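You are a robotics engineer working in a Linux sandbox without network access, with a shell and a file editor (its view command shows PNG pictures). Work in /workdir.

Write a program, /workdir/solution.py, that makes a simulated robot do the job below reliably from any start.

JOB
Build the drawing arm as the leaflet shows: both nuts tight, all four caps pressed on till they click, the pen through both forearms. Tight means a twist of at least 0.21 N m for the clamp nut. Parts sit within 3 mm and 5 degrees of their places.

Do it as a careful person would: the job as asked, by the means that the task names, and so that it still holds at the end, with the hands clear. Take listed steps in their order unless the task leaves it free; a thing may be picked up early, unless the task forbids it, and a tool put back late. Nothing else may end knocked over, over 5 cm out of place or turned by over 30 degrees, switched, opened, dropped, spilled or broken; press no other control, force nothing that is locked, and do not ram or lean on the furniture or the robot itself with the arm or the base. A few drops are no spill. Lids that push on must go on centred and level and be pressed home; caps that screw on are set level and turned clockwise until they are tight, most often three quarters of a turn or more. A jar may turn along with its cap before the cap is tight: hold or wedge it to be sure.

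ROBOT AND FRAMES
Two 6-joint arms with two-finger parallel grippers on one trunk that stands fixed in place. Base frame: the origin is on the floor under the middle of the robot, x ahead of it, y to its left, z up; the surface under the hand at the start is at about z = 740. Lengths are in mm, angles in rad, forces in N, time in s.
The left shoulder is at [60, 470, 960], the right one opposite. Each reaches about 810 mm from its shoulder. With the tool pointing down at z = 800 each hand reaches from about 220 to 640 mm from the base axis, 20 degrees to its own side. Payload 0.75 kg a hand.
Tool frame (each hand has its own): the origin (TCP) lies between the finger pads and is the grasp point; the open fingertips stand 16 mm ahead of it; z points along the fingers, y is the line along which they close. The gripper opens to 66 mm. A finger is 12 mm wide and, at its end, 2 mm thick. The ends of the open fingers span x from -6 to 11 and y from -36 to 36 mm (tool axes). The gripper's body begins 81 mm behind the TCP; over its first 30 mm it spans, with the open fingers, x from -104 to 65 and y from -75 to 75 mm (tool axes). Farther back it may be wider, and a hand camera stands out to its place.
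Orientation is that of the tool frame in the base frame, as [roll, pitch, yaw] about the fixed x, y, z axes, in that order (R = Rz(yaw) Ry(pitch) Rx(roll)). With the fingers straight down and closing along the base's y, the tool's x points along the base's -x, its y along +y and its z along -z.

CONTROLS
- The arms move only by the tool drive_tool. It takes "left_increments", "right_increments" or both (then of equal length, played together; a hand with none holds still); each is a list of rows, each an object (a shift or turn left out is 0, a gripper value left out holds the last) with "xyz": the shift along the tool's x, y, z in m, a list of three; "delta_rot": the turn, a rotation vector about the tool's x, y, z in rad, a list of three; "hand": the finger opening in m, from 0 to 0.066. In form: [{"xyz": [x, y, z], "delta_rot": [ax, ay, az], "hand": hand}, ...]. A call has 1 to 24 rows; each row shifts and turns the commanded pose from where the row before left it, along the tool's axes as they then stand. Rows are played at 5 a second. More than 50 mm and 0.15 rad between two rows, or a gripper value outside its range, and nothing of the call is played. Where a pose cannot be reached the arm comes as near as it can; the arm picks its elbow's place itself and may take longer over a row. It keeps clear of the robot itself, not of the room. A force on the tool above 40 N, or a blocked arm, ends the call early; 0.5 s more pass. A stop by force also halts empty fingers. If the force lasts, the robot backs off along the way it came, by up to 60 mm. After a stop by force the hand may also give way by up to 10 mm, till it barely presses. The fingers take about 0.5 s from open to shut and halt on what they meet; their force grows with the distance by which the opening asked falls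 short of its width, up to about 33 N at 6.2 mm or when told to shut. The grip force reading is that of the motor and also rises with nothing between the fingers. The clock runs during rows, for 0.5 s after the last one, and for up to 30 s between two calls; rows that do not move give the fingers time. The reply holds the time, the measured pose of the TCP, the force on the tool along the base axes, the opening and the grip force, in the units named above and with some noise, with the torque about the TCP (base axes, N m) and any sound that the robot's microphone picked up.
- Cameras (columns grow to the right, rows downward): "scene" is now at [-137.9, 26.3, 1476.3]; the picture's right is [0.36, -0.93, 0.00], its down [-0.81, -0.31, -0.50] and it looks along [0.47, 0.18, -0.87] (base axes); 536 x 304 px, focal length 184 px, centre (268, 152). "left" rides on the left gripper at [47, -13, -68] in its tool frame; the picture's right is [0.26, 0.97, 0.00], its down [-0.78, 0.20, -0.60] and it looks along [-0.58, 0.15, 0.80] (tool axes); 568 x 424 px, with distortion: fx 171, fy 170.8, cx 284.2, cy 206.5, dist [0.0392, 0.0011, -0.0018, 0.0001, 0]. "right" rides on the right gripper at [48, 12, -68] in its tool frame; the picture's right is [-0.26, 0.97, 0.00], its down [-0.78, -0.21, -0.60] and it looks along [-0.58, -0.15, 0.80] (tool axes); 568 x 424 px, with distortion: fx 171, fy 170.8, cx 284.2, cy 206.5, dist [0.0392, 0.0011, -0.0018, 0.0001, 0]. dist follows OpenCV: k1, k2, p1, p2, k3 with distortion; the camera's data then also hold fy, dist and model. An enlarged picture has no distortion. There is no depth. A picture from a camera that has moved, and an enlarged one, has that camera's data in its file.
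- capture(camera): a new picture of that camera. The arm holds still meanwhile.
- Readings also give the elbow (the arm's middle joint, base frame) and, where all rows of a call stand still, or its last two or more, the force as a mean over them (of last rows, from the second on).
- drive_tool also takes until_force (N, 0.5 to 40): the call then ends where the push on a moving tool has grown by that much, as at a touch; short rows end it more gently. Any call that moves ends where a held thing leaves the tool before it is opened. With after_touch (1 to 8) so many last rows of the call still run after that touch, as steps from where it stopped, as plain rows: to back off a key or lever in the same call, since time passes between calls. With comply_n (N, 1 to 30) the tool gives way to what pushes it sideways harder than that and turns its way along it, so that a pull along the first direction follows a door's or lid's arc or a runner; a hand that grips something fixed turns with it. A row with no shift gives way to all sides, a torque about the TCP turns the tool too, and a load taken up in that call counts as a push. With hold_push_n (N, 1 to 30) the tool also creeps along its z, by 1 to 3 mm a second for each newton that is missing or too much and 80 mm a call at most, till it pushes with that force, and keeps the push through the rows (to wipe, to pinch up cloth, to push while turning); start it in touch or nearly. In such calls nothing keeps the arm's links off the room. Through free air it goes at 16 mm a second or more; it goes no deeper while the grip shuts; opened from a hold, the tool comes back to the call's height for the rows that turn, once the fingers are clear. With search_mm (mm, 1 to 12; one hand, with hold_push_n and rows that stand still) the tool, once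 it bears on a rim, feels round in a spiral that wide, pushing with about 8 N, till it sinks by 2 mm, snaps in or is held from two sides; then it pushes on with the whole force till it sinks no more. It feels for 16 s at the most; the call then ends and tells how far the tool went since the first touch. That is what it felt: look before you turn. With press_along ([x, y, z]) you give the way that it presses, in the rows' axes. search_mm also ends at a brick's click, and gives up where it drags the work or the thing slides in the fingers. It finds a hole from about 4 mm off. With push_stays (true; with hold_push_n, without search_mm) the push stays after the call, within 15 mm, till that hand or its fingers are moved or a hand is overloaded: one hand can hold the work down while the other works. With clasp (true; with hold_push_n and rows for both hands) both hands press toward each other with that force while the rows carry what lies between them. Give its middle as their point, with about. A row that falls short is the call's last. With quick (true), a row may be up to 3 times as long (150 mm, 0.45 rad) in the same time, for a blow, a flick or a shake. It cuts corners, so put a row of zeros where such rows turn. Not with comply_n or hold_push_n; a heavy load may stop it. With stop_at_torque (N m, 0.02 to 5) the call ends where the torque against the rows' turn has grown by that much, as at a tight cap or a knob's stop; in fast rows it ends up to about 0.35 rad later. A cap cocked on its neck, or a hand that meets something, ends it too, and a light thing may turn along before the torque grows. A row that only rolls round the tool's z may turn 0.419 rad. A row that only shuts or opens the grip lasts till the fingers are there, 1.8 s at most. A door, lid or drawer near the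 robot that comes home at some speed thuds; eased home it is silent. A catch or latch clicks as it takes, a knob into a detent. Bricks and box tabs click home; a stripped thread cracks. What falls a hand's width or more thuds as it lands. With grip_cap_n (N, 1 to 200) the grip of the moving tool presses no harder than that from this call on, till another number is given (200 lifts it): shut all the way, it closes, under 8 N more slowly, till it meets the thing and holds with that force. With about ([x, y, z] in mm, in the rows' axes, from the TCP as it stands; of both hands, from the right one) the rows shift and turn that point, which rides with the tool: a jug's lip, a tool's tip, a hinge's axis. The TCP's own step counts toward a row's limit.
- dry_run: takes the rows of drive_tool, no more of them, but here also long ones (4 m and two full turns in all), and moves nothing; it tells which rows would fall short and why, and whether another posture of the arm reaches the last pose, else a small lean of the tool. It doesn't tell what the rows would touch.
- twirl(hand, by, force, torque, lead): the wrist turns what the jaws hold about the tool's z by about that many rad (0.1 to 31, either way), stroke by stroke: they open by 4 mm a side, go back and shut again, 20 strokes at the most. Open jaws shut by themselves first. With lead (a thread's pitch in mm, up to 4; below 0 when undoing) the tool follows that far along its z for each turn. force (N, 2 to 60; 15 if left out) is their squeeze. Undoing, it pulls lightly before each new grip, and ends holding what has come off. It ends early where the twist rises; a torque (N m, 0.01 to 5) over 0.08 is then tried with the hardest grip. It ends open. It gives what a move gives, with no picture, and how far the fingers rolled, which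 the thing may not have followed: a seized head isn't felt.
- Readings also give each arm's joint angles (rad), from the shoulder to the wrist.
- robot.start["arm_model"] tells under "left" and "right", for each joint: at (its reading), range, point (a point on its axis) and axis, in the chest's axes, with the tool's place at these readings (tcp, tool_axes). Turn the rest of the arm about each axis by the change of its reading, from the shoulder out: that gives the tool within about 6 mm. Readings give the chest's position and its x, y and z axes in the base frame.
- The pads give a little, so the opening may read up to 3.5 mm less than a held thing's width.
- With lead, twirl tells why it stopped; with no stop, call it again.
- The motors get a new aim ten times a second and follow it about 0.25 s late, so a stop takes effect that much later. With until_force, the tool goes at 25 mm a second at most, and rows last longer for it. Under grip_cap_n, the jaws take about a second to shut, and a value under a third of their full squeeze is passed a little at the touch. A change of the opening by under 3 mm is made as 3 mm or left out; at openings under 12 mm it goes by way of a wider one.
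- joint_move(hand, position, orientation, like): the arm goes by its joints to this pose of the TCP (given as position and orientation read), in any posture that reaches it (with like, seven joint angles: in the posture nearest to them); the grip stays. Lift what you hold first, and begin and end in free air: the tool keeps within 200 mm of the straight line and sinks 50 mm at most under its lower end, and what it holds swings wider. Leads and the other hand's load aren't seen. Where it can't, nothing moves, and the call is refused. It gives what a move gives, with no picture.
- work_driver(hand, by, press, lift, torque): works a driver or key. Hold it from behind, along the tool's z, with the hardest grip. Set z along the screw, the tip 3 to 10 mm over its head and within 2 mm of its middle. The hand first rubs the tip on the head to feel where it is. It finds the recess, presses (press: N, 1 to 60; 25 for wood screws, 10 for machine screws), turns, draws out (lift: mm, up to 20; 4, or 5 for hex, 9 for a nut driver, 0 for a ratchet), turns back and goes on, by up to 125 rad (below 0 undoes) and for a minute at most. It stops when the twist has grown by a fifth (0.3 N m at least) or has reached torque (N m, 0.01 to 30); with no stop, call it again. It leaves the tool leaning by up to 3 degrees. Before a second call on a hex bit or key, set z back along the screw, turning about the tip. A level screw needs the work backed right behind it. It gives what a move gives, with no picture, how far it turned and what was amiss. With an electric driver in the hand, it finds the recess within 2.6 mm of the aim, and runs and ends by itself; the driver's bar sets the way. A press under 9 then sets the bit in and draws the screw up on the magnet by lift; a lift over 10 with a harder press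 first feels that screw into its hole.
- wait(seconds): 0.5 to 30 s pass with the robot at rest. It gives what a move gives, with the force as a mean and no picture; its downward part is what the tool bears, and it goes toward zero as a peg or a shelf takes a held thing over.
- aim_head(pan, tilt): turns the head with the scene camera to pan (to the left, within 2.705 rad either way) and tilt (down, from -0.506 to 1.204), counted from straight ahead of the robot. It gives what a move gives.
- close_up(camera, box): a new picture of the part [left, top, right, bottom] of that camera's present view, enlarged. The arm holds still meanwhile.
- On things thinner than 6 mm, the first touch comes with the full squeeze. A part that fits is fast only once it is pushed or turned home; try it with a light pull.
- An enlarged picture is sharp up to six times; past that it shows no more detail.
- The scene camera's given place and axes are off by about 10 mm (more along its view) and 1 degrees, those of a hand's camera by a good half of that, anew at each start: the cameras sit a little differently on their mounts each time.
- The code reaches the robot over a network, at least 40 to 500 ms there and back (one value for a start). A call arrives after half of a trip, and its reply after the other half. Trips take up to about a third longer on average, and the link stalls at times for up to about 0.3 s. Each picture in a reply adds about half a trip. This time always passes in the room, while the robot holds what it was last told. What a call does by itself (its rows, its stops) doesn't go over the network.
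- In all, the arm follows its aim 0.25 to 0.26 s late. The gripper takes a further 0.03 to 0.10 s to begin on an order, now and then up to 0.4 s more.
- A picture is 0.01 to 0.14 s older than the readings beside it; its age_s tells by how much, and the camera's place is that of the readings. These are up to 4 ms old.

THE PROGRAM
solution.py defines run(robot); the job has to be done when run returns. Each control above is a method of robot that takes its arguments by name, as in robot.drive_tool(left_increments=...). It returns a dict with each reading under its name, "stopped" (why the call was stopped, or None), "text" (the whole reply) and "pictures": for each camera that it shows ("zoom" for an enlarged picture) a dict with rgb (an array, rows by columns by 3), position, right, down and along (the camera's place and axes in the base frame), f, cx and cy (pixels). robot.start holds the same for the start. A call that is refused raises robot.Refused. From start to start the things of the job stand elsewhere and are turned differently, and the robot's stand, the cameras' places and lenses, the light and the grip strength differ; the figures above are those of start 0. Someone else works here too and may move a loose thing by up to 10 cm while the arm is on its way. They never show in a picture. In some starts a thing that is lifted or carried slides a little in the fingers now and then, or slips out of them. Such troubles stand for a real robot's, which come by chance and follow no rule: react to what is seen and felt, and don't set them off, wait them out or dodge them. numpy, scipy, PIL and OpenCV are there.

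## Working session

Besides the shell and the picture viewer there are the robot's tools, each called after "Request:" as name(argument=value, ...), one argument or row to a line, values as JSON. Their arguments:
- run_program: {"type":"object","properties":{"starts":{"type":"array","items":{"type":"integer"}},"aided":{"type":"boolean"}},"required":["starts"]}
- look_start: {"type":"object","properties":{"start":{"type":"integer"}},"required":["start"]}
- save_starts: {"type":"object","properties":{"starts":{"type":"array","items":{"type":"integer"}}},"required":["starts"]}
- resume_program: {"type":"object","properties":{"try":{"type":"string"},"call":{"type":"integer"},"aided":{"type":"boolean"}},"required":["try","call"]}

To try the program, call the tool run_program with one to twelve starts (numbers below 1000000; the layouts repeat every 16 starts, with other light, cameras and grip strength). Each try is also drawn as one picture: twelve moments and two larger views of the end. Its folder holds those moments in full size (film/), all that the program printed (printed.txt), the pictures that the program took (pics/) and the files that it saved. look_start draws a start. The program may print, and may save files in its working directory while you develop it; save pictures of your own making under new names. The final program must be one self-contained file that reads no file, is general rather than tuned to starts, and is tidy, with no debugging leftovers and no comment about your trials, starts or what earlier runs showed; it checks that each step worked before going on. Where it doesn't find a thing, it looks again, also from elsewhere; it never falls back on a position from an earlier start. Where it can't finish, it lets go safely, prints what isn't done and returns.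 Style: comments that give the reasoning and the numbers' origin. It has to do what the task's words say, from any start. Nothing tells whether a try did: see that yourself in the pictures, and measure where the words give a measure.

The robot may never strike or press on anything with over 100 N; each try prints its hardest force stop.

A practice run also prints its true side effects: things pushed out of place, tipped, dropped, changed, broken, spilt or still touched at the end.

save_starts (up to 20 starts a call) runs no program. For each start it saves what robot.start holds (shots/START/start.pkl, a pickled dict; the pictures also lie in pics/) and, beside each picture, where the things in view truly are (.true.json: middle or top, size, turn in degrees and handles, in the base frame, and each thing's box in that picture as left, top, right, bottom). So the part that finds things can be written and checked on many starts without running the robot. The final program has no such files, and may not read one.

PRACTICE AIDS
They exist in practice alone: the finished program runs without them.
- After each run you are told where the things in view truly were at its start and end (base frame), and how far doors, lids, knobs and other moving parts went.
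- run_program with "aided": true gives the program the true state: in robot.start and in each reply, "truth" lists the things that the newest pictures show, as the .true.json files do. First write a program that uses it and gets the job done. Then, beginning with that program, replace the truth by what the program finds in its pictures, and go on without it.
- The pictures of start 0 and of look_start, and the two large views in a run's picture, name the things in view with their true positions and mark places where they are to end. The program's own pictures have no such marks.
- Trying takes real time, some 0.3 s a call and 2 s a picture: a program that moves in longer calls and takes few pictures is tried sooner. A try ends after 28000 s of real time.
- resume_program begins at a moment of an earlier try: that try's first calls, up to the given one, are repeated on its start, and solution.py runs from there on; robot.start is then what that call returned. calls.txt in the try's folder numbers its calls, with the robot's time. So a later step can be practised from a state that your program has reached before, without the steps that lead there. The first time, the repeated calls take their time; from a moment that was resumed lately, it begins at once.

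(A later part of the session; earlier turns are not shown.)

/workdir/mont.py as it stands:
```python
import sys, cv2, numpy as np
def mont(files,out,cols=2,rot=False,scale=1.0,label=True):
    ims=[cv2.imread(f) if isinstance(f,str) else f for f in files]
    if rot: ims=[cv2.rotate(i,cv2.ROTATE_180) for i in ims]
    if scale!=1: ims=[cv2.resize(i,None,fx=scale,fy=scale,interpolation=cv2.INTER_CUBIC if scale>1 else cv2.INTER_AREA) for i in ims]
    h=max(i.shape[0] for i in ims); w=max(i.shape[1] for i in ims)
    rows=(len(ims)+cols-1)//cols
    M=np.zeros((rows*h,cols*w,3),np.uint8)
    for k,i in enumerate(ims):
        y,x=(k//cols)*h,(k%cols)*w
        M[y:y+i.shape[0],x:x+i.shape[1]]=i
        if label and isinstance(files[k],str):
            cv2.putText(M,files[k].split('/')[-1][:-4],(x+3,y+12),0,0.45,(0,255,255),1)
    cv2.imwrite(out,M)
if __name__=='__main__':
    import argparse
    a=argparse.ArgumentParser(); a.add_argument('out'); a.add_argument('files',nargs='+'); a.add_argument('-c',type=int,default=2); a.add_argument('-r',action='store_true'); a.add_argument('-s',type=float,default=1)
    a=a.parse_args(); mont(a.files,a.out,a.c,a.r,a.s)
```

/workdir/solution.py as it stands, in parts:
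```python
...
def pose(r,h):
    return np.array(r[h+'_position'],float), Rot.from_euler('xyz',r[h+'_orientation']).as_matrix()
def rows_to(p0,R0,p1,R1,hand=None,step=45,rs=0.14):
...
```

View /workdir/v/a.png

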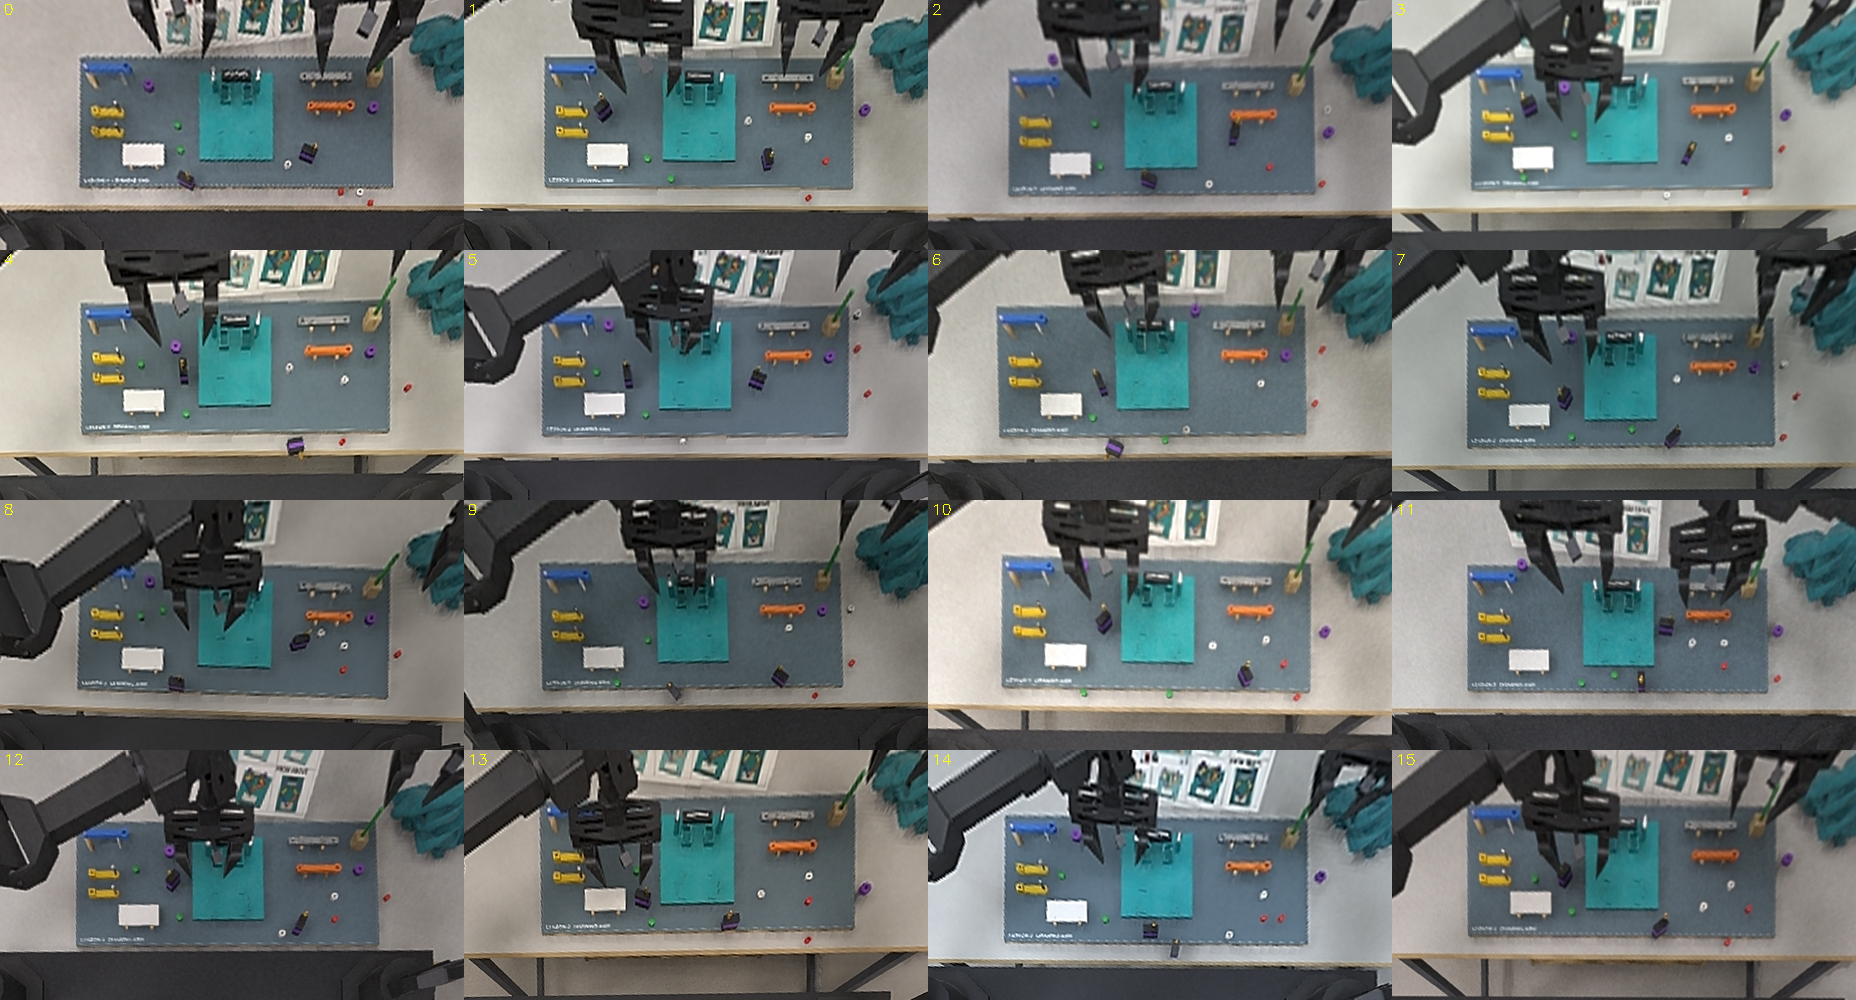

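```bash
mkdir -p /workdir/src; cd /workdir
cat > src/a_geom.py <<'E'
import cv2
import numpy as np
from scipy.optimize import least_squares
from scipy.spatial.transform import Rotation

# ----------------------------------------------------------------------------------------------
# Poses: 4 x 4 matrices, lengths in mm.
# ----------------------------------------------------------------------------------------------

X, Y, Z = np.eye(3)
inv = np.linalg.inv
rad = np.radians


def norm(v):
    return float(np.linalg.norm(v))


def unit(v):
    return v / np.maximum(np.linalg.norm(v, axis=-1, keepdims=True), 1e-12)


def wrap(angle, period=2 * np.pi):
    return (angle + period / 2) % period - period / 2


def frame(place=(0, 0, 0), axes=np.eye(3)):
    pose = np.eye(4)
    pose[:3, :3], pose[:3, 3] = axes, place
    return pose


def shift(x=0.0, y=0.0, z=0.0):
    return frame((x, y, z))


def turn(vector):
    return frame(axes=Rotation.from_rotvec(vector).as_matrix())


def flat(x, y, z, yaw=0.0):
    """The pose of something that stands level."""
    return shift(x, y, z) @ turn(Z * yaw)


def at(pose, points):
    return np.asarray(points, float) @ pose[:3, :3].T + pose[:3, 3]


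def yaw_of(pose):
    return float(np.arctan2(pose[1, 0] - pose[0, 1], pose[0, 0] + pose[1, 1]))


def tilt_of(pose):
    return float(np.arccos(np.clip(pose[2, 2], -1, 1)))


def twist(pose):
    """A pose as six numbers: its shift and its rotation vector."""
    return np.r_[pose[:3, 3], Rotation.from_matrix(pose[:3, :3]).as_rotvec()]


def untwist(six):
    return frame(six[:3], Rotation.from_rotvec(six[3:]).as_matrix())


def swing(a, b):
    """The shortest turn that takes direction a to direction b."""
    axis = np.cross(a, b)
    return turn(unit(axis) * np.arctan2(norm(axis), a @ b))


# ----------------------------------------------------------------------------------------------
# Shapes: solids that hide things, and edges that a camera can see.
# ----------------------------------------------------------------------------------------------

class Shape:
    """A rigid thing made of convex blocks and upright cylinders, in its own frame."""

    def __init__(self, spacing=1.5):
        self.spacing = spacing
        self.blocks, self.cylinders = [], []
        # One row a sample: point, tangent, the normals of the two faces that meet there, rounding.
        self.edges = np.zeros((0, 13))
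        self.corners = np.zeros((0, 3))

    def _add(self, points, *rest):
        n = len(points)
        columns = [np.broadcast_to(c, (n, 3)) for c in rest[:3]] + [np.full((n, 1), rest[3])]
        self.edges = np.vstack([self.edges, np.hstack([points] + columns)])

    def line(self, a, b, face1, face2, rounding=0.0):
        a, b = np.asarray(a, float), np.asarray(b, float)
        n = max(2, int(round(norm(b - a) / self.spacing)))
        steps = (np.arange(n)[:, None] + 0.5) / n
        self._add(a + steps * (b - a), unit(b - a), face1, face2, rounding)
        return self

    def rim(self, x, y, z, radius, up=1, hole=False, rounding=0.0):
        n = max(20, int(2 * np.pi * radius / self.spacing))
        angle = np.arange(n) * 2 * np.pi / n
        out = np.c_[np.cos(angle), np.sin(angle), 0 * angle]
        self._add([x, y, z] + radius * out, np.cross(Z, out), up * Z, -out if hole else out, rounding)
        return self

    def box(self, xs, ys, zs, rounding=0.0, pose=np.eye(4), solid=True):
        limits = np.sort(np.array([xs, ys, zs], float), axis=1)
        axes = pose[:3, :3].T
        for k in range(3):
            i, j = (k + 1) % 3, (k + 2) % 3
            for si in (0, 1):
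                for sj in (0, 1):
                    ends = np.zeros((2, 3))
                    ends[:, k] = limits[k] + [rounding, -rounding]
                    ends[:, i], ends[:, j] = limits[i, si], limits[j, sj]
                    self.line(*at(pose, ends), axes[i] * (2 * si - 1), axes[j] * (2 * sj - 1), rounding)
        corners = at(pose, np.array(np.meshgrid(*limits)).reshape(3, -1).T)
        if solid:
            normals = np.vstack([axes, -axes])
            self.blocks.append((normals, (corners @ normals.T).max(0)))
            self.corners = np.vstack([self.corners, corners])
        return self

    def cylinder(self, x, y, radius, z0, z1, rounding=0.0):
        self.cylinders.append((x, y, radius, z0, z1))
        angle = np.arange(8) * np.pi / 4
        ring = np.c_[x + radius * np.cos(angle), y + radius * np.sin(angle)]
        self.corners = np.vstack([self.corners] + [np.c_[ring, np.full(8, z)] for z in (z0, z1)])
        return self.rim(x, y, z0, radius, -1, rounding=rounding).rim(x, y, z1, radius, rounding=rounding)

    def hides(self, points, eye, margin):
        """Which points this shape, grown by the margin, hides from the eye (all in its frame)."""
        way = eye - points
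        hidden = np.zeros(len(points), bool)
        with np.errstate(divide='ignore', invalid='ignore'):
            for normals, offsets in self.blocks:
                rate = way @ normals.T + 1e-12
                t = (offsets + margin - points @ normals.T) / rate
                hidden |= np.where(rate < 0, t, 0).max(1).clip(0) < np.where(rate > 0, t, 1).min(1).clip(None, 1)
            for x, y, radius, z0, z1 in self.cylinders:
                off = points[:, :2] - [x, y]
                a, b = (way[:, :2] ** 2).sum(1) + 1e-12, (off * way[:, :2]).sum(1)
                root = np.sqrt(b * b - a * ((off ** 2).sum(1) - (radius + margin) ** 2))
                ends = np.sort((np.array([z0 - margin, z1 + margin]) - points[:, 2:]) / (way[:, 2:] + 1e-12))
                hidden |= (np.maximum((-b - root) / a, ends[:, 0]).clip(0)
                           < np.minimum((-b + root) / a, ends[:, 1]).clip(None, 1))
        return hidden

    def seen_edges(self, eye):
        """The edge samples that face the eye: points, tangents, and whether each is on the outline."""
        point, tangent, face1, face2 = np.split(self.edges[:, :12], 4, axis=1)
        rounding = self.edges[:, 12:]
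        sight = unit(eye - point)
        front1, front2 = (face1 * sight).sum(1) > 0.03, (face2 * sight).sum(1) > 0.03
        outline = front1 ^ front2
        middle = unit(face1 + face2)
        across = unit(np.cross(tangent, sight))
        flip = np.where((across * middle).sum(1, keepdims=True) < 0, -1, 1)
        # A rounded edge shows where the line of sight grazes it, or else at its middle.
        point = point - rounding * (face1 + face2 - np.where(outline[:, None], across * flip, middle))
        keep = front1 | front2
        points, tangents, outlines = [point[keep]], [(tangent * flip)[keep]], [outline[keep]]
        for x, y, radius, z0, z1 in self.cylinders:
            off = eye[:2] - [x, y]
            n = int((z1 - z0) / self.spacing)
            if norm(off) > radius and n > 1:
                for side in (1, -1):
                    angle = np.arctan2(off[1], off[0]) + side * np.arccos(radius / norm(off))
                    height = z0 + (np.arange(n) + 0.5) / n * (z1 - z0)
                    points.append(np.c_[np.full((n, 2), [x, y] + radius * np.array([np.cos(angle), np.sin(angle)])),
                                        height])
                    tangents.append(np.tile(side * Z, (n, 1)))
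                    outlines.append(np.ones(n, bool))
        point, tangent, outline = np.vstack(points), np.vstack(tangents), np.concatenate(outlines)
        keep = ~self.hides(point, eye, -0.45)
        return point[keep], tangent[keep], outline[keep]
E
cat > src/b_vision.py <<'E'
# ----------------------------------------------------------------------------------------------
# Pictures, and fitting shapes to the edges in them.
# ----------------------------------------------------------------------------------------------

class View:
    """One enlarged (so undistorted) picture with its camera's pose."""

    def __init__(self, picture):
        self.rgb = picture['rgb']
        self.f, self.centre = picture['f'], np.array([picture['cx'], picture['cy']])
        self.size = np.array(self.rgb.shape[1::-1])
        self.pose = camera_pose(picture)
        self.smooth = cv2.GaussianBlur(self.rgb.astype(np.float32), (0, 0), 0.8)

    def pixels(self, points):
        """Pixel places of points given in the camera's frame."""
        return self.centre + self.f * points[..., :2] / np.maximum(points[..., 2:], 1.0)

    def project(self, points):
        return self.pixels(at(inv(self.pose), points))

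    def on_level(self, pixel, height):
        """Where the rays through these pixels meet a level plane."""
        pixel = np.asarray(pixel, float)
        way = np.concatenate([(pixel - self.centre) / self.f, np.ones_like(pixel[..., :1])], -1) @ self.pose[:3, :3].T
        return self.pose[:3, 3] + way * (height - self.pose[2, 3]) / way[..., 2:]

    def inside(self, pixel, margin=3):
        return ((pixel > margin) & (pixel < self.size - 1 - margin)).all(-1)

    def sample(self, pixel, image=None):
        pixel = pixel.astype(np.float32)
        return cv2.remap(self.smooth if image is None else image, pixel[..., 0], pixel[..., 1],
                         cv2.INTER_LINEAR, borderMode=cv2.BORDER_REPLICATE)


def camera_pose(picture):
    axes = np.array([picture['right'], picture['down'], picture['along']]).T
    return frame(picture['position'], Rotation.from_matrix(axes).as_matrix())


def edge_samples(view, shape, pose, blockers=()):
    """Visible edge samples: points in the shape's frame, pixels, outward pixel normals, outline flags."""
    to_camera = inv(view.pose) @ pose
    point, tangent, outline = shape.seen_edges(inv(to_camera)[:3, 3])
    seen = at(to_camera, point)
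    pixel = view.pixels(seen)
    along = view.pixels(at(to_camera, point + 0.1 * tangent)) - pixel
    # An edge that points nearly at the camera is too short in the picture to be measured.
    keep = view.inside(pixel) & (seen[:, 2] > 10) & (np.linalg.norm(along, axis=1) > 0.025 * view.f / seen[:, 2])
    for other, other_pose, margin in blockers:
        index = np.flatnonzero(keep)
        keep[index] = ~other.hides(at(inv(other_pose) @ pose, point[index]),
                                   at(inv(other_pose), view.pose[:3, 3]), margin)
    normal = unit(along[:, ::-1] * [-1, 1])
    return point[keep], pixel[keep], normal[keep], outline[keep]


def edge_candidates(view, pixel, normal, reach):
    """The four clearest colour steps along each normal: their offsets (px) and strengths (0 to 1)."""
    offsets = np.arange(-reach - 2, reach + 3, 1.0)
    line = pixel[:, None] + offsets[:, None] * normal[:, None]
    side = normal[:, None, ::-1] * [1, -1]
    colour = sum(view.sample(line + k * side) for k in (-1.5, 0, 1.5)) / 3
    step = np.linalg.norm(colour[:, 2:] - colour[:, :-2], axis=2)
    # Steps in a dark place are smaller, so they are measured against the brightness there.
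    contrast = step / (colour[:, 1:-1].mean(2) + 40)
    a, b, c = step[:, :-2], step[:, 1:-1], step[:, 2:]
    peak = (b > a) & (b >= c)
    strength = np.where(peak, contrast[:, 1:-1], 0)
    place = offsets[2:-2] + 0.5 * (a - c) / np.minimum(a - 2 * b + c, -1e-6)
    best = np.argsort(-strength, axis=1)[:, :4]
    strength = np.take_along_axis(strength, best, 1)
    return np.take_along_axis(place, best, 1), np.clip((strength - 0.03) / 0.15, 0, 1)


def fit(sights, pose, spread, reaches=(8, 4, 3), prior=None):
    """Refines the pose of a rigid group so that its edges lie on the pictures' edges.

    sights: (view, shape, the shape's pose in the group, blockers) for each shape and picture.
    spread: the doubt of the prior pose along and about the group's axes (mm, rad).
    Returns the pose and the share of the edge samples that found an edge within about a pixel.
    """
    prior = pose if prior is None else prior
    stiffness = np.diag(1 / np.square(np.maximum(spread, 1e-5)))
    share = 0.0
    for reach in reaches:
        matches = []
        for view, shape, offset, blockers in sights:
            point, pixel, normal, _ = edge_samples(view, shape, pose @ offset, blockers)
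            if len(point):
                matches.append((view, at(offset, point), pixel, normal) + edge_candidates(view, pixel, normal, reach))
        if not matches:
            return pose, 0.0
        for width in np.geomspace(max(reach / 2, 1.0), max(reach / 5, 0.6), 5):
            hessian, gradient = stiffness.copy(), stiffness @ twist(inv(pose) @ prior)
            hits = []
            for view, point, pixel, normal, place, strength in matches:
                to_camera = inv(view.pose) @ pose
                seen = at(to_camera, point)
                miss = place - ((view.pixels(seen) - pixel) * normal).sum(1, keepdims=True)
                weight = strength * np.exp(-0.5 * (miss / width) ** 2)
                hits.append(((strength > 0.05) & (np.abs(miss) < 1.3)).any(1))
                weight /= weight.sum(1, keepdims=True) + 0.15
                slope = np.c_[normal, -(normal * seen[:, :2]).sum(1) / seen[:, 2]] * view.f / seen[:, 2:]
                slope = slope @ to_camera[:3, :3]
                jacobian = np.c_[slope, np.cross(point, slope)]
                # Neighbouring samples share their errors, so each counts as if good to 2 px only.
                hessian += jacobian.T @ (jacobian * weight.sum(1, keepdims=True)) / (2 * max(width, 1)) ** 2
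                gradient += jacobian.T @ (weight * miss).sum(1) / (2 * max(width, 1)) ** 2
            pose = pose @ untwist(np.linalg.solve(hessian, gradient))
            share = float(np.concatenate(hits).mean())
    return pose, share
E
cat > dev.py <<'E'
import pickle, sys, glob
for f in ['a_geom','b_vision']: exec(open(f'/workdir/src/{f}.py').read())
from mont import mont
def draw(view,items,scale=1,rot=True):
    im=cv2.resize(view.rgb[...,::-1].copy(),None,fx=scale,fy=scale,interpolation=cv2.INTER_CUBIC)
    for it in items:
        sh,pose=it[:2]; bl=it[2] if len(it)>2 else ()
        _,px,n,o=edge_samples(view,sh,pose,bl)
        for p,oo in zip(px,o):
            q=tuple(int(round(v)) for v in (p+.5)*scale-.5)
            cv2.circle(im,q,0 if scale<2 else 1,(255,0,255) if oo else (0,0,255),-1)
    return cv2.rotate(im,cv2.ROTATE_180) if rot else im
def refine(make,dims,views,poses,free,reaches=(6,4,3,2),spread=(30,30,30,.1,.1,.1),blockers=None):
    """alternate pose fit and dimension fit (numeric)"""
    dims=dict(dims)
    for reach in reaches:
        sh=make(**dims)
        poses=[fit([(v,sh,np.eye(4),())],p,spread,(reach,reach))[0] for v,p in zip(views,poses)]
        H=np.zeros((len(free)+6*len(views),)*2); g=np.zeros(len(H))
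        for k,(v,p) in enumerate(zip(views,poses)):
            pt,px,n,o=edge_samples(v,sh,p)
            pl,st=edge_candidates(v,px,n,reach)
            w=st*np.exp(-.5*(pl/max(reach/3,.7))**2); w/=w.sum(1,keepdims=True)+.15
            J=np.zeros((len(pt),len(H)))
            for j,name in enumerate(free):
                d=dict(dims); d[name]+=0.02
                pt2,px2,_,_=edge_samples(v,make(**d),p)
                from scipy.spatial import cKDTree
                dist,idx=cKDTree(pt2).query(pt)
                J[:,j]=np.where(dist<0.1,((px2[idx]-px)*n).sum(1)/0.02,0)
            for j in range(6):
                e=np.zeros(6); e[j]=1e-3 if j<3 else 1e-5
                J[:,len(free)+6*k+j]=((v.project(at(p@untwist(e),pt))-px)*n).sum(1)/e[j]
            H+=J.T@(J*w.sum(1,keepdims=True)); g+=J.T@(w*pl).sum(1)
        H+=np.diag([1.]*len(free)+list(1/np.square(spread))*len(views))
        x=np.linalg.solve(H,g)
        for j,name in enumerate(free): dims[name]+=x[j]
        poses=[p@untwist(x[len(free)+6*k:][:6]) for k,p in enumerate(poses)]
    sd=np.sqrt(np.diag(np.linalg.inv(H)))
    print(' '.join(f'{n}={dims[n]:.2f}({sd[j]*.5:.2f})' for j,n in enumerate(free)))
    return dims,poses
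E
cat > m_base.py <<'E'
from dev import *
L=pickle.load(open('runs/005_start12/log.pkl','rb'))
def make(T=9,sole=2,sx=68,sy=58,pr=7,pz=46,sr=4,px0=30.6,px1=77.1,py0=17.3,py1=43.2,w=2.5,ph=22.6,gy0=56.5,gy1=61,gx0=-96.7,gx1=-56,gz=12,ga0=-110,ga1=-106,gb0=-46,gb1=-42,hy0=32,hy1=50,dx0=85,dx1=113,dy=40,dz=22,st=68):
    s=Shape()
    s.box((-117.5,117.5),(-100,100),(sole,T),0.8)
    s.box((dx0,dx1),(-dy,dy),(T,dz),1.5)
    for k in(1,-1):
        s.cylinder(sx,k*sy,pr,T,pz); s.cylinder(sx,k*sy,sr,pz,st); s.rim(sx,k*sy,69,sr-1)
        s.box((px0,px1),(k*py0,k*py1),(T,ph),0.3,solid=False)
        inner=Shape().box((px0+w,px1-w),(k*(py0+w),k*(py1-w)),(T,ph))
        a,b,c,d=px0+w,px1-w,k*(py0+w),k*(py1-w)
        s.line((a,c,ph),(b,c,ph),Z,k*Y).line((a,d,ph),(b,d,ph),Z,-k*Y).line((a,c,ph),(a,d,ph),Z,X).line((b,c,ph),(b,d,ph),Z,-X)
        for xs,ys in [((px0,a),(k*py0,k*py1)),((b,px1),(k*py0,k*py1)),((px0,px1),(k*py0,c)),((px0,px1),(d,k*py1))]:
            s.blocks+=Shape().box(xs,ys,(T,ph)).blocks
        s.box((gx0,gx1),(k*gy0,k*gy1),(T,gz),0.3)
        s.box((ga0,ga1),(k*hy0,k*hy1),(T,gz),0.3); s.box((gb0,gb1),(k*hy0,k*hy1),(T,gz),0.3)
    return s
import inspect
dims={k:v.default for k,v in inspect.signature(make).parameters.items()}
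dims.update(T=8,gz=11.2,ph=22)
init={0:([1.01,-0.79,1.55],[-2.3,-3.2,12.7]),1:([-0.52,-0.55,1.56],[-0.4,4.2,8.9]),2:([-1.79,-0.28,1.76],[-2.6,7.9,8.6]),3:([-1.29,-1.22,2.71],[-10.8,2.7,3.1]),4:([-0.38,-0.99,1.94],[1,-11.3,4.1]),6:([0.32,-1.21,1.55],[-2.7,-15.1,0.2])}
views=[];poses=[]
for k,(r,t) in init.items():
    v=View(L[k]['pic']); v.pose=frame(v.pose[:3,3]+t,turn(rad(r))[:3,:3]@v.pose[:3,:3]); views.append(v); poses.append(flat(422.5,-100,750))
dims,poses=refine(make,dims,views,poses,list(dims),reaches=(8,8,6,6,4,4,3,3,2,2))
sh=make(**dims)
mont([draw(v,[(sh,p)]) for v,p in zip(views,poses)],'v/a.png',3)
for v,p,k in zip(views,poses,init):
    true=flat(422.5,-100,750)@inv(p)@v.pose; rd=camera_pose(L[k]['pic'])
    print(k,(true[:3,3]-rd[:3,3]).round(1),np.degrees(twist(true@inv(rd))[3:]).round(2))
E
time python3 m_base.py
```

```text
T=9.80(0.04) sole=2.00(0.50) sx=66.86(0.03) sy=57.29(0.01) pr=6.99(0.01) pz=45.05(0.04) sr=3.95(0.01) px0=29.34(0.03) px1=76.02(0.03) py0=16.84(0.01) py1=43.43(0.01) w=2.89(0.01) ph=21.76(0.03) gy0=55.85(0.02) gy1=60.99(0.03) gx0=-95.95(0.04) gx1=-56.37(0.04) gz=13.74(0.05) ga0=-109.96(0.02) ga1=-105.02(0.02) gb0=-47.33(0.03) gb1=-42.33(0.03) hy0=30.30(0.03) hy1=49.89(0.04) dx0=84.10(0.03) dx1=113.91(0.03) dy=39.71(0.02) dz=22.01(0.05) st=68.01(0.04)
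0 [-4.5  4.5  6.3] [-0.4  -1.18  1.48]
1 [-3.2  3.7  6. ] [-0.41 -1.01  1.45]
2 [-5.2  2.   5.1] [-0.27 -1.4   1.91]
3 [-10.8   2.4   2. ] [-1.13 -1.03  2.53]
4 [-1.9 -8.1  3.3] [-0.98 -1.3   1.46]
6 [-2.4 -8.8  3.6] [-1.11 -1.44  1.71]
real	0m43.787s
user	0m49.698s
sys	0m0.124s
```

View /workdir/v/a.png

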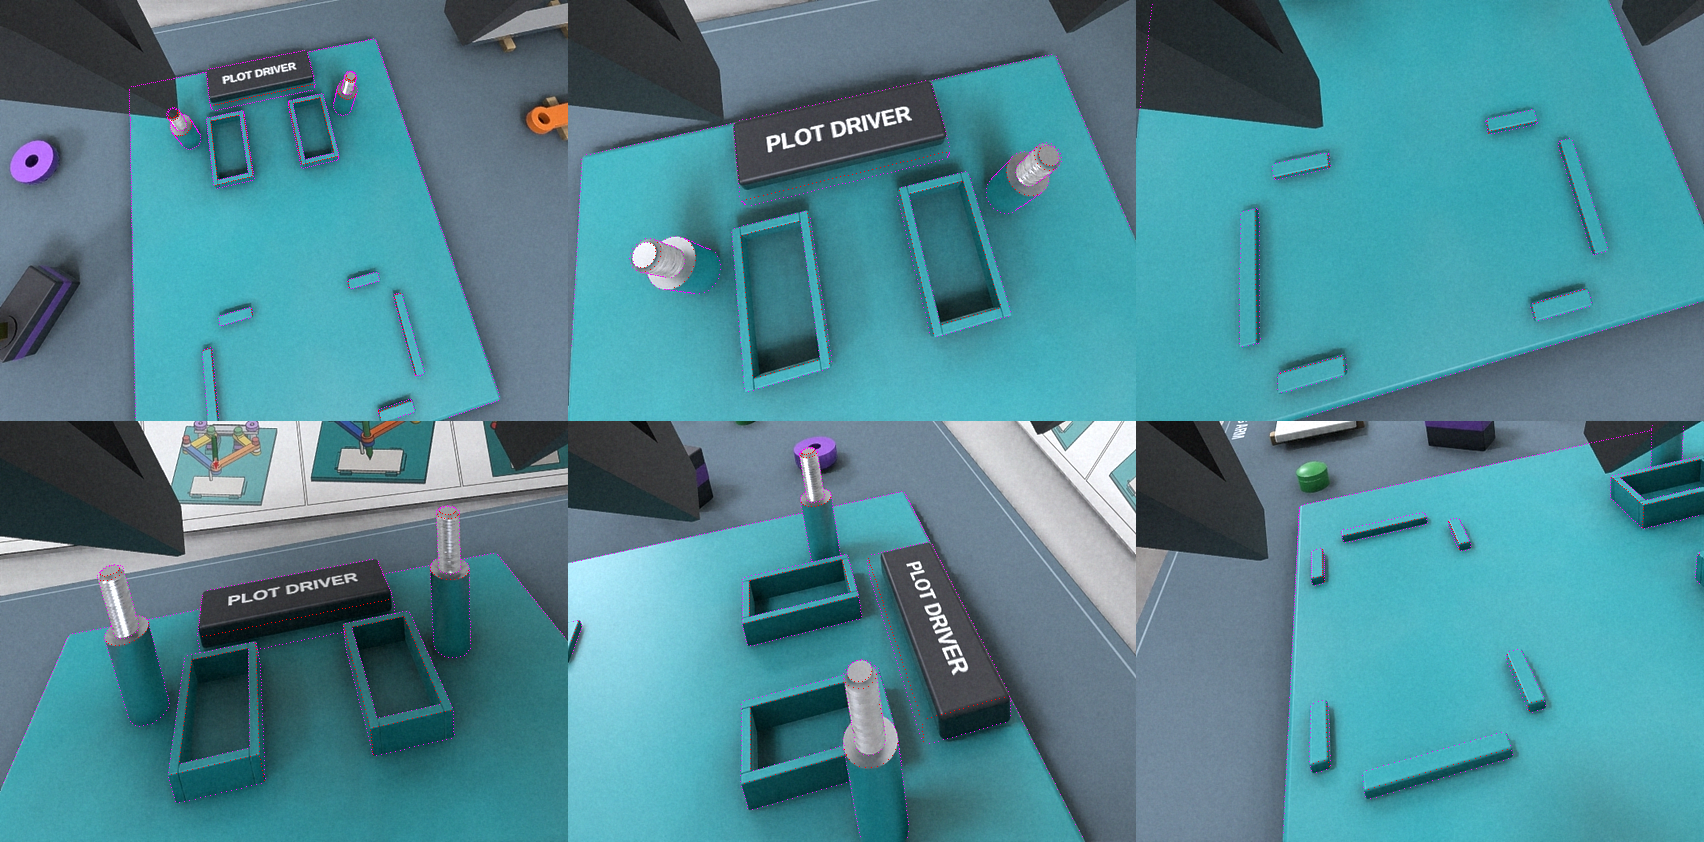

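```bash
cd /workdir; cat >> src/b_vision.py <<'E'


def slide(view, samples, reach):
    """The picture shift (px) that lays the samples best on edges of their own direction, and its score."""
    pixel, normal = samples
    step = 1 if reach < 16 else 2
    small = cv2.resize(view.smooth, None, fx=1 / step, fy=1 / step, interpolation=cv2.INTER_AREA)
    across, down = (cv2.Sobel(small, -1, *order) / 4 for order in ((1, 0), (0, 1)))
    level = small.mean(2) + 40
    n = int(reach / step)
    score = np.zeros((2 * n + 1, 2 * n + 1), np.float32)
    sector = np.round(np.arctan2(normal[:, 1], normal[:, 0]) * 8 / np.pi).astype(int) % 8
    for k in np.unique(sector):
        c, s = np.cos(k * np.pi / 8), np.sin(k * np.pi / 8)
        response = np.linalg.norm(c * across + s * down, axis=2) - np.linalg.norm(c * down - s * across, axis=2)
        response = cv2.dilate(np.clip(response / level / 0.2, 0, 1).astype(np.float32), np.ones((3, 3)))
        response = np.pad(cv2.GaussianBlur(response, (0, 0), 1.2), n + 1)
        for u, v in np.round((pixel[sector == k] + 0.5) / step + 0.5).astype(int):
            score += response[v:v + 2 * n + 1, u:u + 2 * n + 1]
    v, u = np.unravel_index(score.argmax(), score.shape)
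    return np.array([u - n, v - n]) * step, float(score.max() / max(len(pixel), 1))
E
cat >> dev.py <<'E'
def coarse(v,sh,p,reach=60):
    best=None
    for sc in (0.94,0.97,1,1.03,1.06):
        c=at(p,sh.corners.mean(0)); q=frame((c-v.pose[:3,3])*(sc-1))@p
        _,px,n,o=edge_samples(v,sh,q)
        d,s=slide(v,(px,n),reach)
        z=at(inv(v.pose),at(q,sh.corners.mean(0)))[2]
        q=frame(v.pose[:3,:3]@np.r_[d*z/v.f,0])@q
        q,share=fit([(v,sh,np.eye(4),())],q,(20,20,20,.04,.04,.04))
        if best is None or share>best[0]: best=(share,q)
    return best[1]
def defaults(make):
    import inspect
    return {k:v.default for k,v in inspect.signature(make).parameters.items()}
E
cat > m_parts.py <<'E'
from dev import *
L=pickle.load(open('runs/005_start12/log.pkl','rb'))
ims=[]
def do(make,items,fixed=(),spread=(20,20,20,.04,.04,.04)):
    dims=defaults(make); views=[View(L[k]['pic']) for k,p in items]
    sh=make(**dims)
    poses=[coarse(v,sh,p) for v,(k,p) in zip(views,items)]
    print(make.__name__,end=': ')
    dims,poses=refine(make,dims,views,poses,[d for d in dims if d not in fixed],reaches=(6,6,4,4,3,3,2,2),spread=spread)
    for v,p in zip(views,poses): ims.append(draw(v,[(make(**dims),p)]))
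def bar(h=57.3,r=4.5): 
    return Shape(1).box((-9,9),(-70,70),(0,8),0.4).rim(0,h,8,r,hole=True).rim(0,-h,8,r,hole=True)
def orange(l=105,r0=9,r1=11,h0=4.1,h1=6.2,w=7,t=10):
    return Shape(1).box((5,l-5),(-w,w),(0,t),0.8).cylinder(0,0,r0,0,t,.3).cylinder(l,0,r1,0,t,.3).rim(0,0,t,h0,hole=True).rim(l,0,t,h1,hole=True)
def blue(l=105,r0=9,r1=11,h0=4.1,h1=6.2,w=7,t=10,fx=80,fr=2.5,fl=40):
    return orange(l,r0,r1,h0,h1,w,t).cylinder(fx,0,fr,-fl,0)
def nut(r=14,h=14,hr=4.3): return Shape(1).cylinder(0,0,r,0,h).rim(0,0,h,hr,hole=True)
def ring(r=9,h=10,hr=4.1): return Shape(1).cylinder(0,0,r,0,h,.4).rim(0,0,h,hr,hole=True)
def rcap(r=7.5,h=11.5,s=8): return Shape(1).cylinder(0,0,r,0,h).rim(0,0,s,r)
def gcap(r=9,h=11.5,s=8): return Shape(1).cylinder(0,0,r,0,h).rim(0,0,s,r)
def servo(h=36,b0=16,b1=27,sx=-10,cr=7.5,ch=38,q=3.5,qh=52,pr=3,ph=59,tr=2,ro=1):
    s=Shape(1).box((-20,20),(-10,10),(0,h),ro).cylinder(sx,0,cr,h,ch).box((-q,q),(-q,q),(ch,qh),0,flat(sx,0,0,np.pi/4)).cylinder(sx,0,pr,qh,ph).rim(sx,0,60,tr)
    for z in (b0,b1):
        s.line((-19,10,z),(19,10,z),Y,Y).line((-19,-10,z),(19,-10,z),-Y,-Y).line((20,-9,z),(20,9,z),X,X).line((-20,-9,z),(-20,9,z),-X,-X)
    return s
def upper(l=65,b=9,bh=14,t=8,w=9,pr=3.5,ph=35,q=4,tr=2.5):
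    return Shape(1).box((-b,b),(-b,b),(0,bh),.3).box((b,l),(-w,w),(0,t),.6).cylinder(l,0,w,0,t).cylinder(l,0,pr,t,ph).rim(l,0,36,tr).line((-q,-q,bh),(q,-q,bh),Z,Y).line((-q,q,bh),(q,q,bh),Z,-Y).line((-q,-q,bh),(-q,q,bh),Z,X).line((q,-q,bh),(q,q,bh),Z,-X)
def pen(r=5.5,w=16,h=38,hr=6.5): return Shape(1).cylinder(0,0,r,h,105,1.5).box((-w,w),(-w,w),(0,h),.8).rim(0,0,h,hr,hole=True)
q=-np.pi/2
do(bar,[(7,flat(525,-340,758)),(9,flat(525,-340,758))])
do(orange,[(8,flat(445,-300.5,758,q)),(9,flat(445,-300.5,758,q))],fixed=['l'])
do(blue,[(22,flat(515,284.5,790,q)),(23,flat(515,284.5,790,q))],fixed=['l'])
do(nut,[(11,flat(445,-470,750)),(12,flat(445,-470,750))],fixed=['r'])
do(ring,[(13,flat(370,-400,750))],fixed=['r','h'])
do(rcap,[(14,flat(305,-400,750))],fixed=['r'])
do(gcap,[(25,flat(312,37,750))],fixed=['r'])
do(servo,[(15,flat(282,-295,750,rad(156))),(16,flat(282,-295,750,rad(156))),(17,flat(282,-295,750,rad(156)))],fixed=['ro'])
do(upper,[(20,flat(380,279.5,750,q)),(21,flat(380,279.5,750,q))],fixed=['l'])
do(pen,[(10,flat(525,-470,750))],fixed=['r'])
mont(ims[:9],'v/a.png',3); mont(ims[9:],'v/b.png',3)
E
time python3 m_parts.py
```

```text
bar: h=57.09(0.03) r=4.58(0.02)
orange: r0=9.03(0.02) r1=10.95(0.02) h0=4.24(0.02) h1=5.96(0.02) w=7.02(0.01) t=9.62(0.03)
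blue: r0=8.89(0.04) r1=11.01(0.03) h0=4.16(0.03) h1=6.05(0.05) w=7.14(0.01) t=9.51(0.02) fx=82.42(0.04) fr=2.31(0.02) fl=40.74(0.12)
nut: h=13.51(0.06) hr=4.37(0.01)
ring: hr=4.18(0.02)
rcap: h=10.47(0.11) s=7.68(0.10)
gcap: h=10.42(0.07) s=7.51(0.07)
servo: h=35.87(0.02) b0=14.27(0.03) b1=25.31(0.03) sx=-10.11(0.02) cr=7.50(0.01) ch=37.93(0.03) q=3.67(0.01) qh=51.16(0.03) pr=2.79(0.01) ph=58.99(0.04) tr=1.83(0.02)
upper: b=8.98(0.01) bh=13.81(0.04) t=7.72(0.02) w=9.01(0.01) pr=3.96(0.01) ph=34.87(0.05) q=3.85(0.02) tr=2.76(0.02)
pen: w=16.20(0.03) h=35.99(0.10) hr=6.49(0.04)
real	0m8.219s
user	0m8.155s
sys	0m0.175s
```

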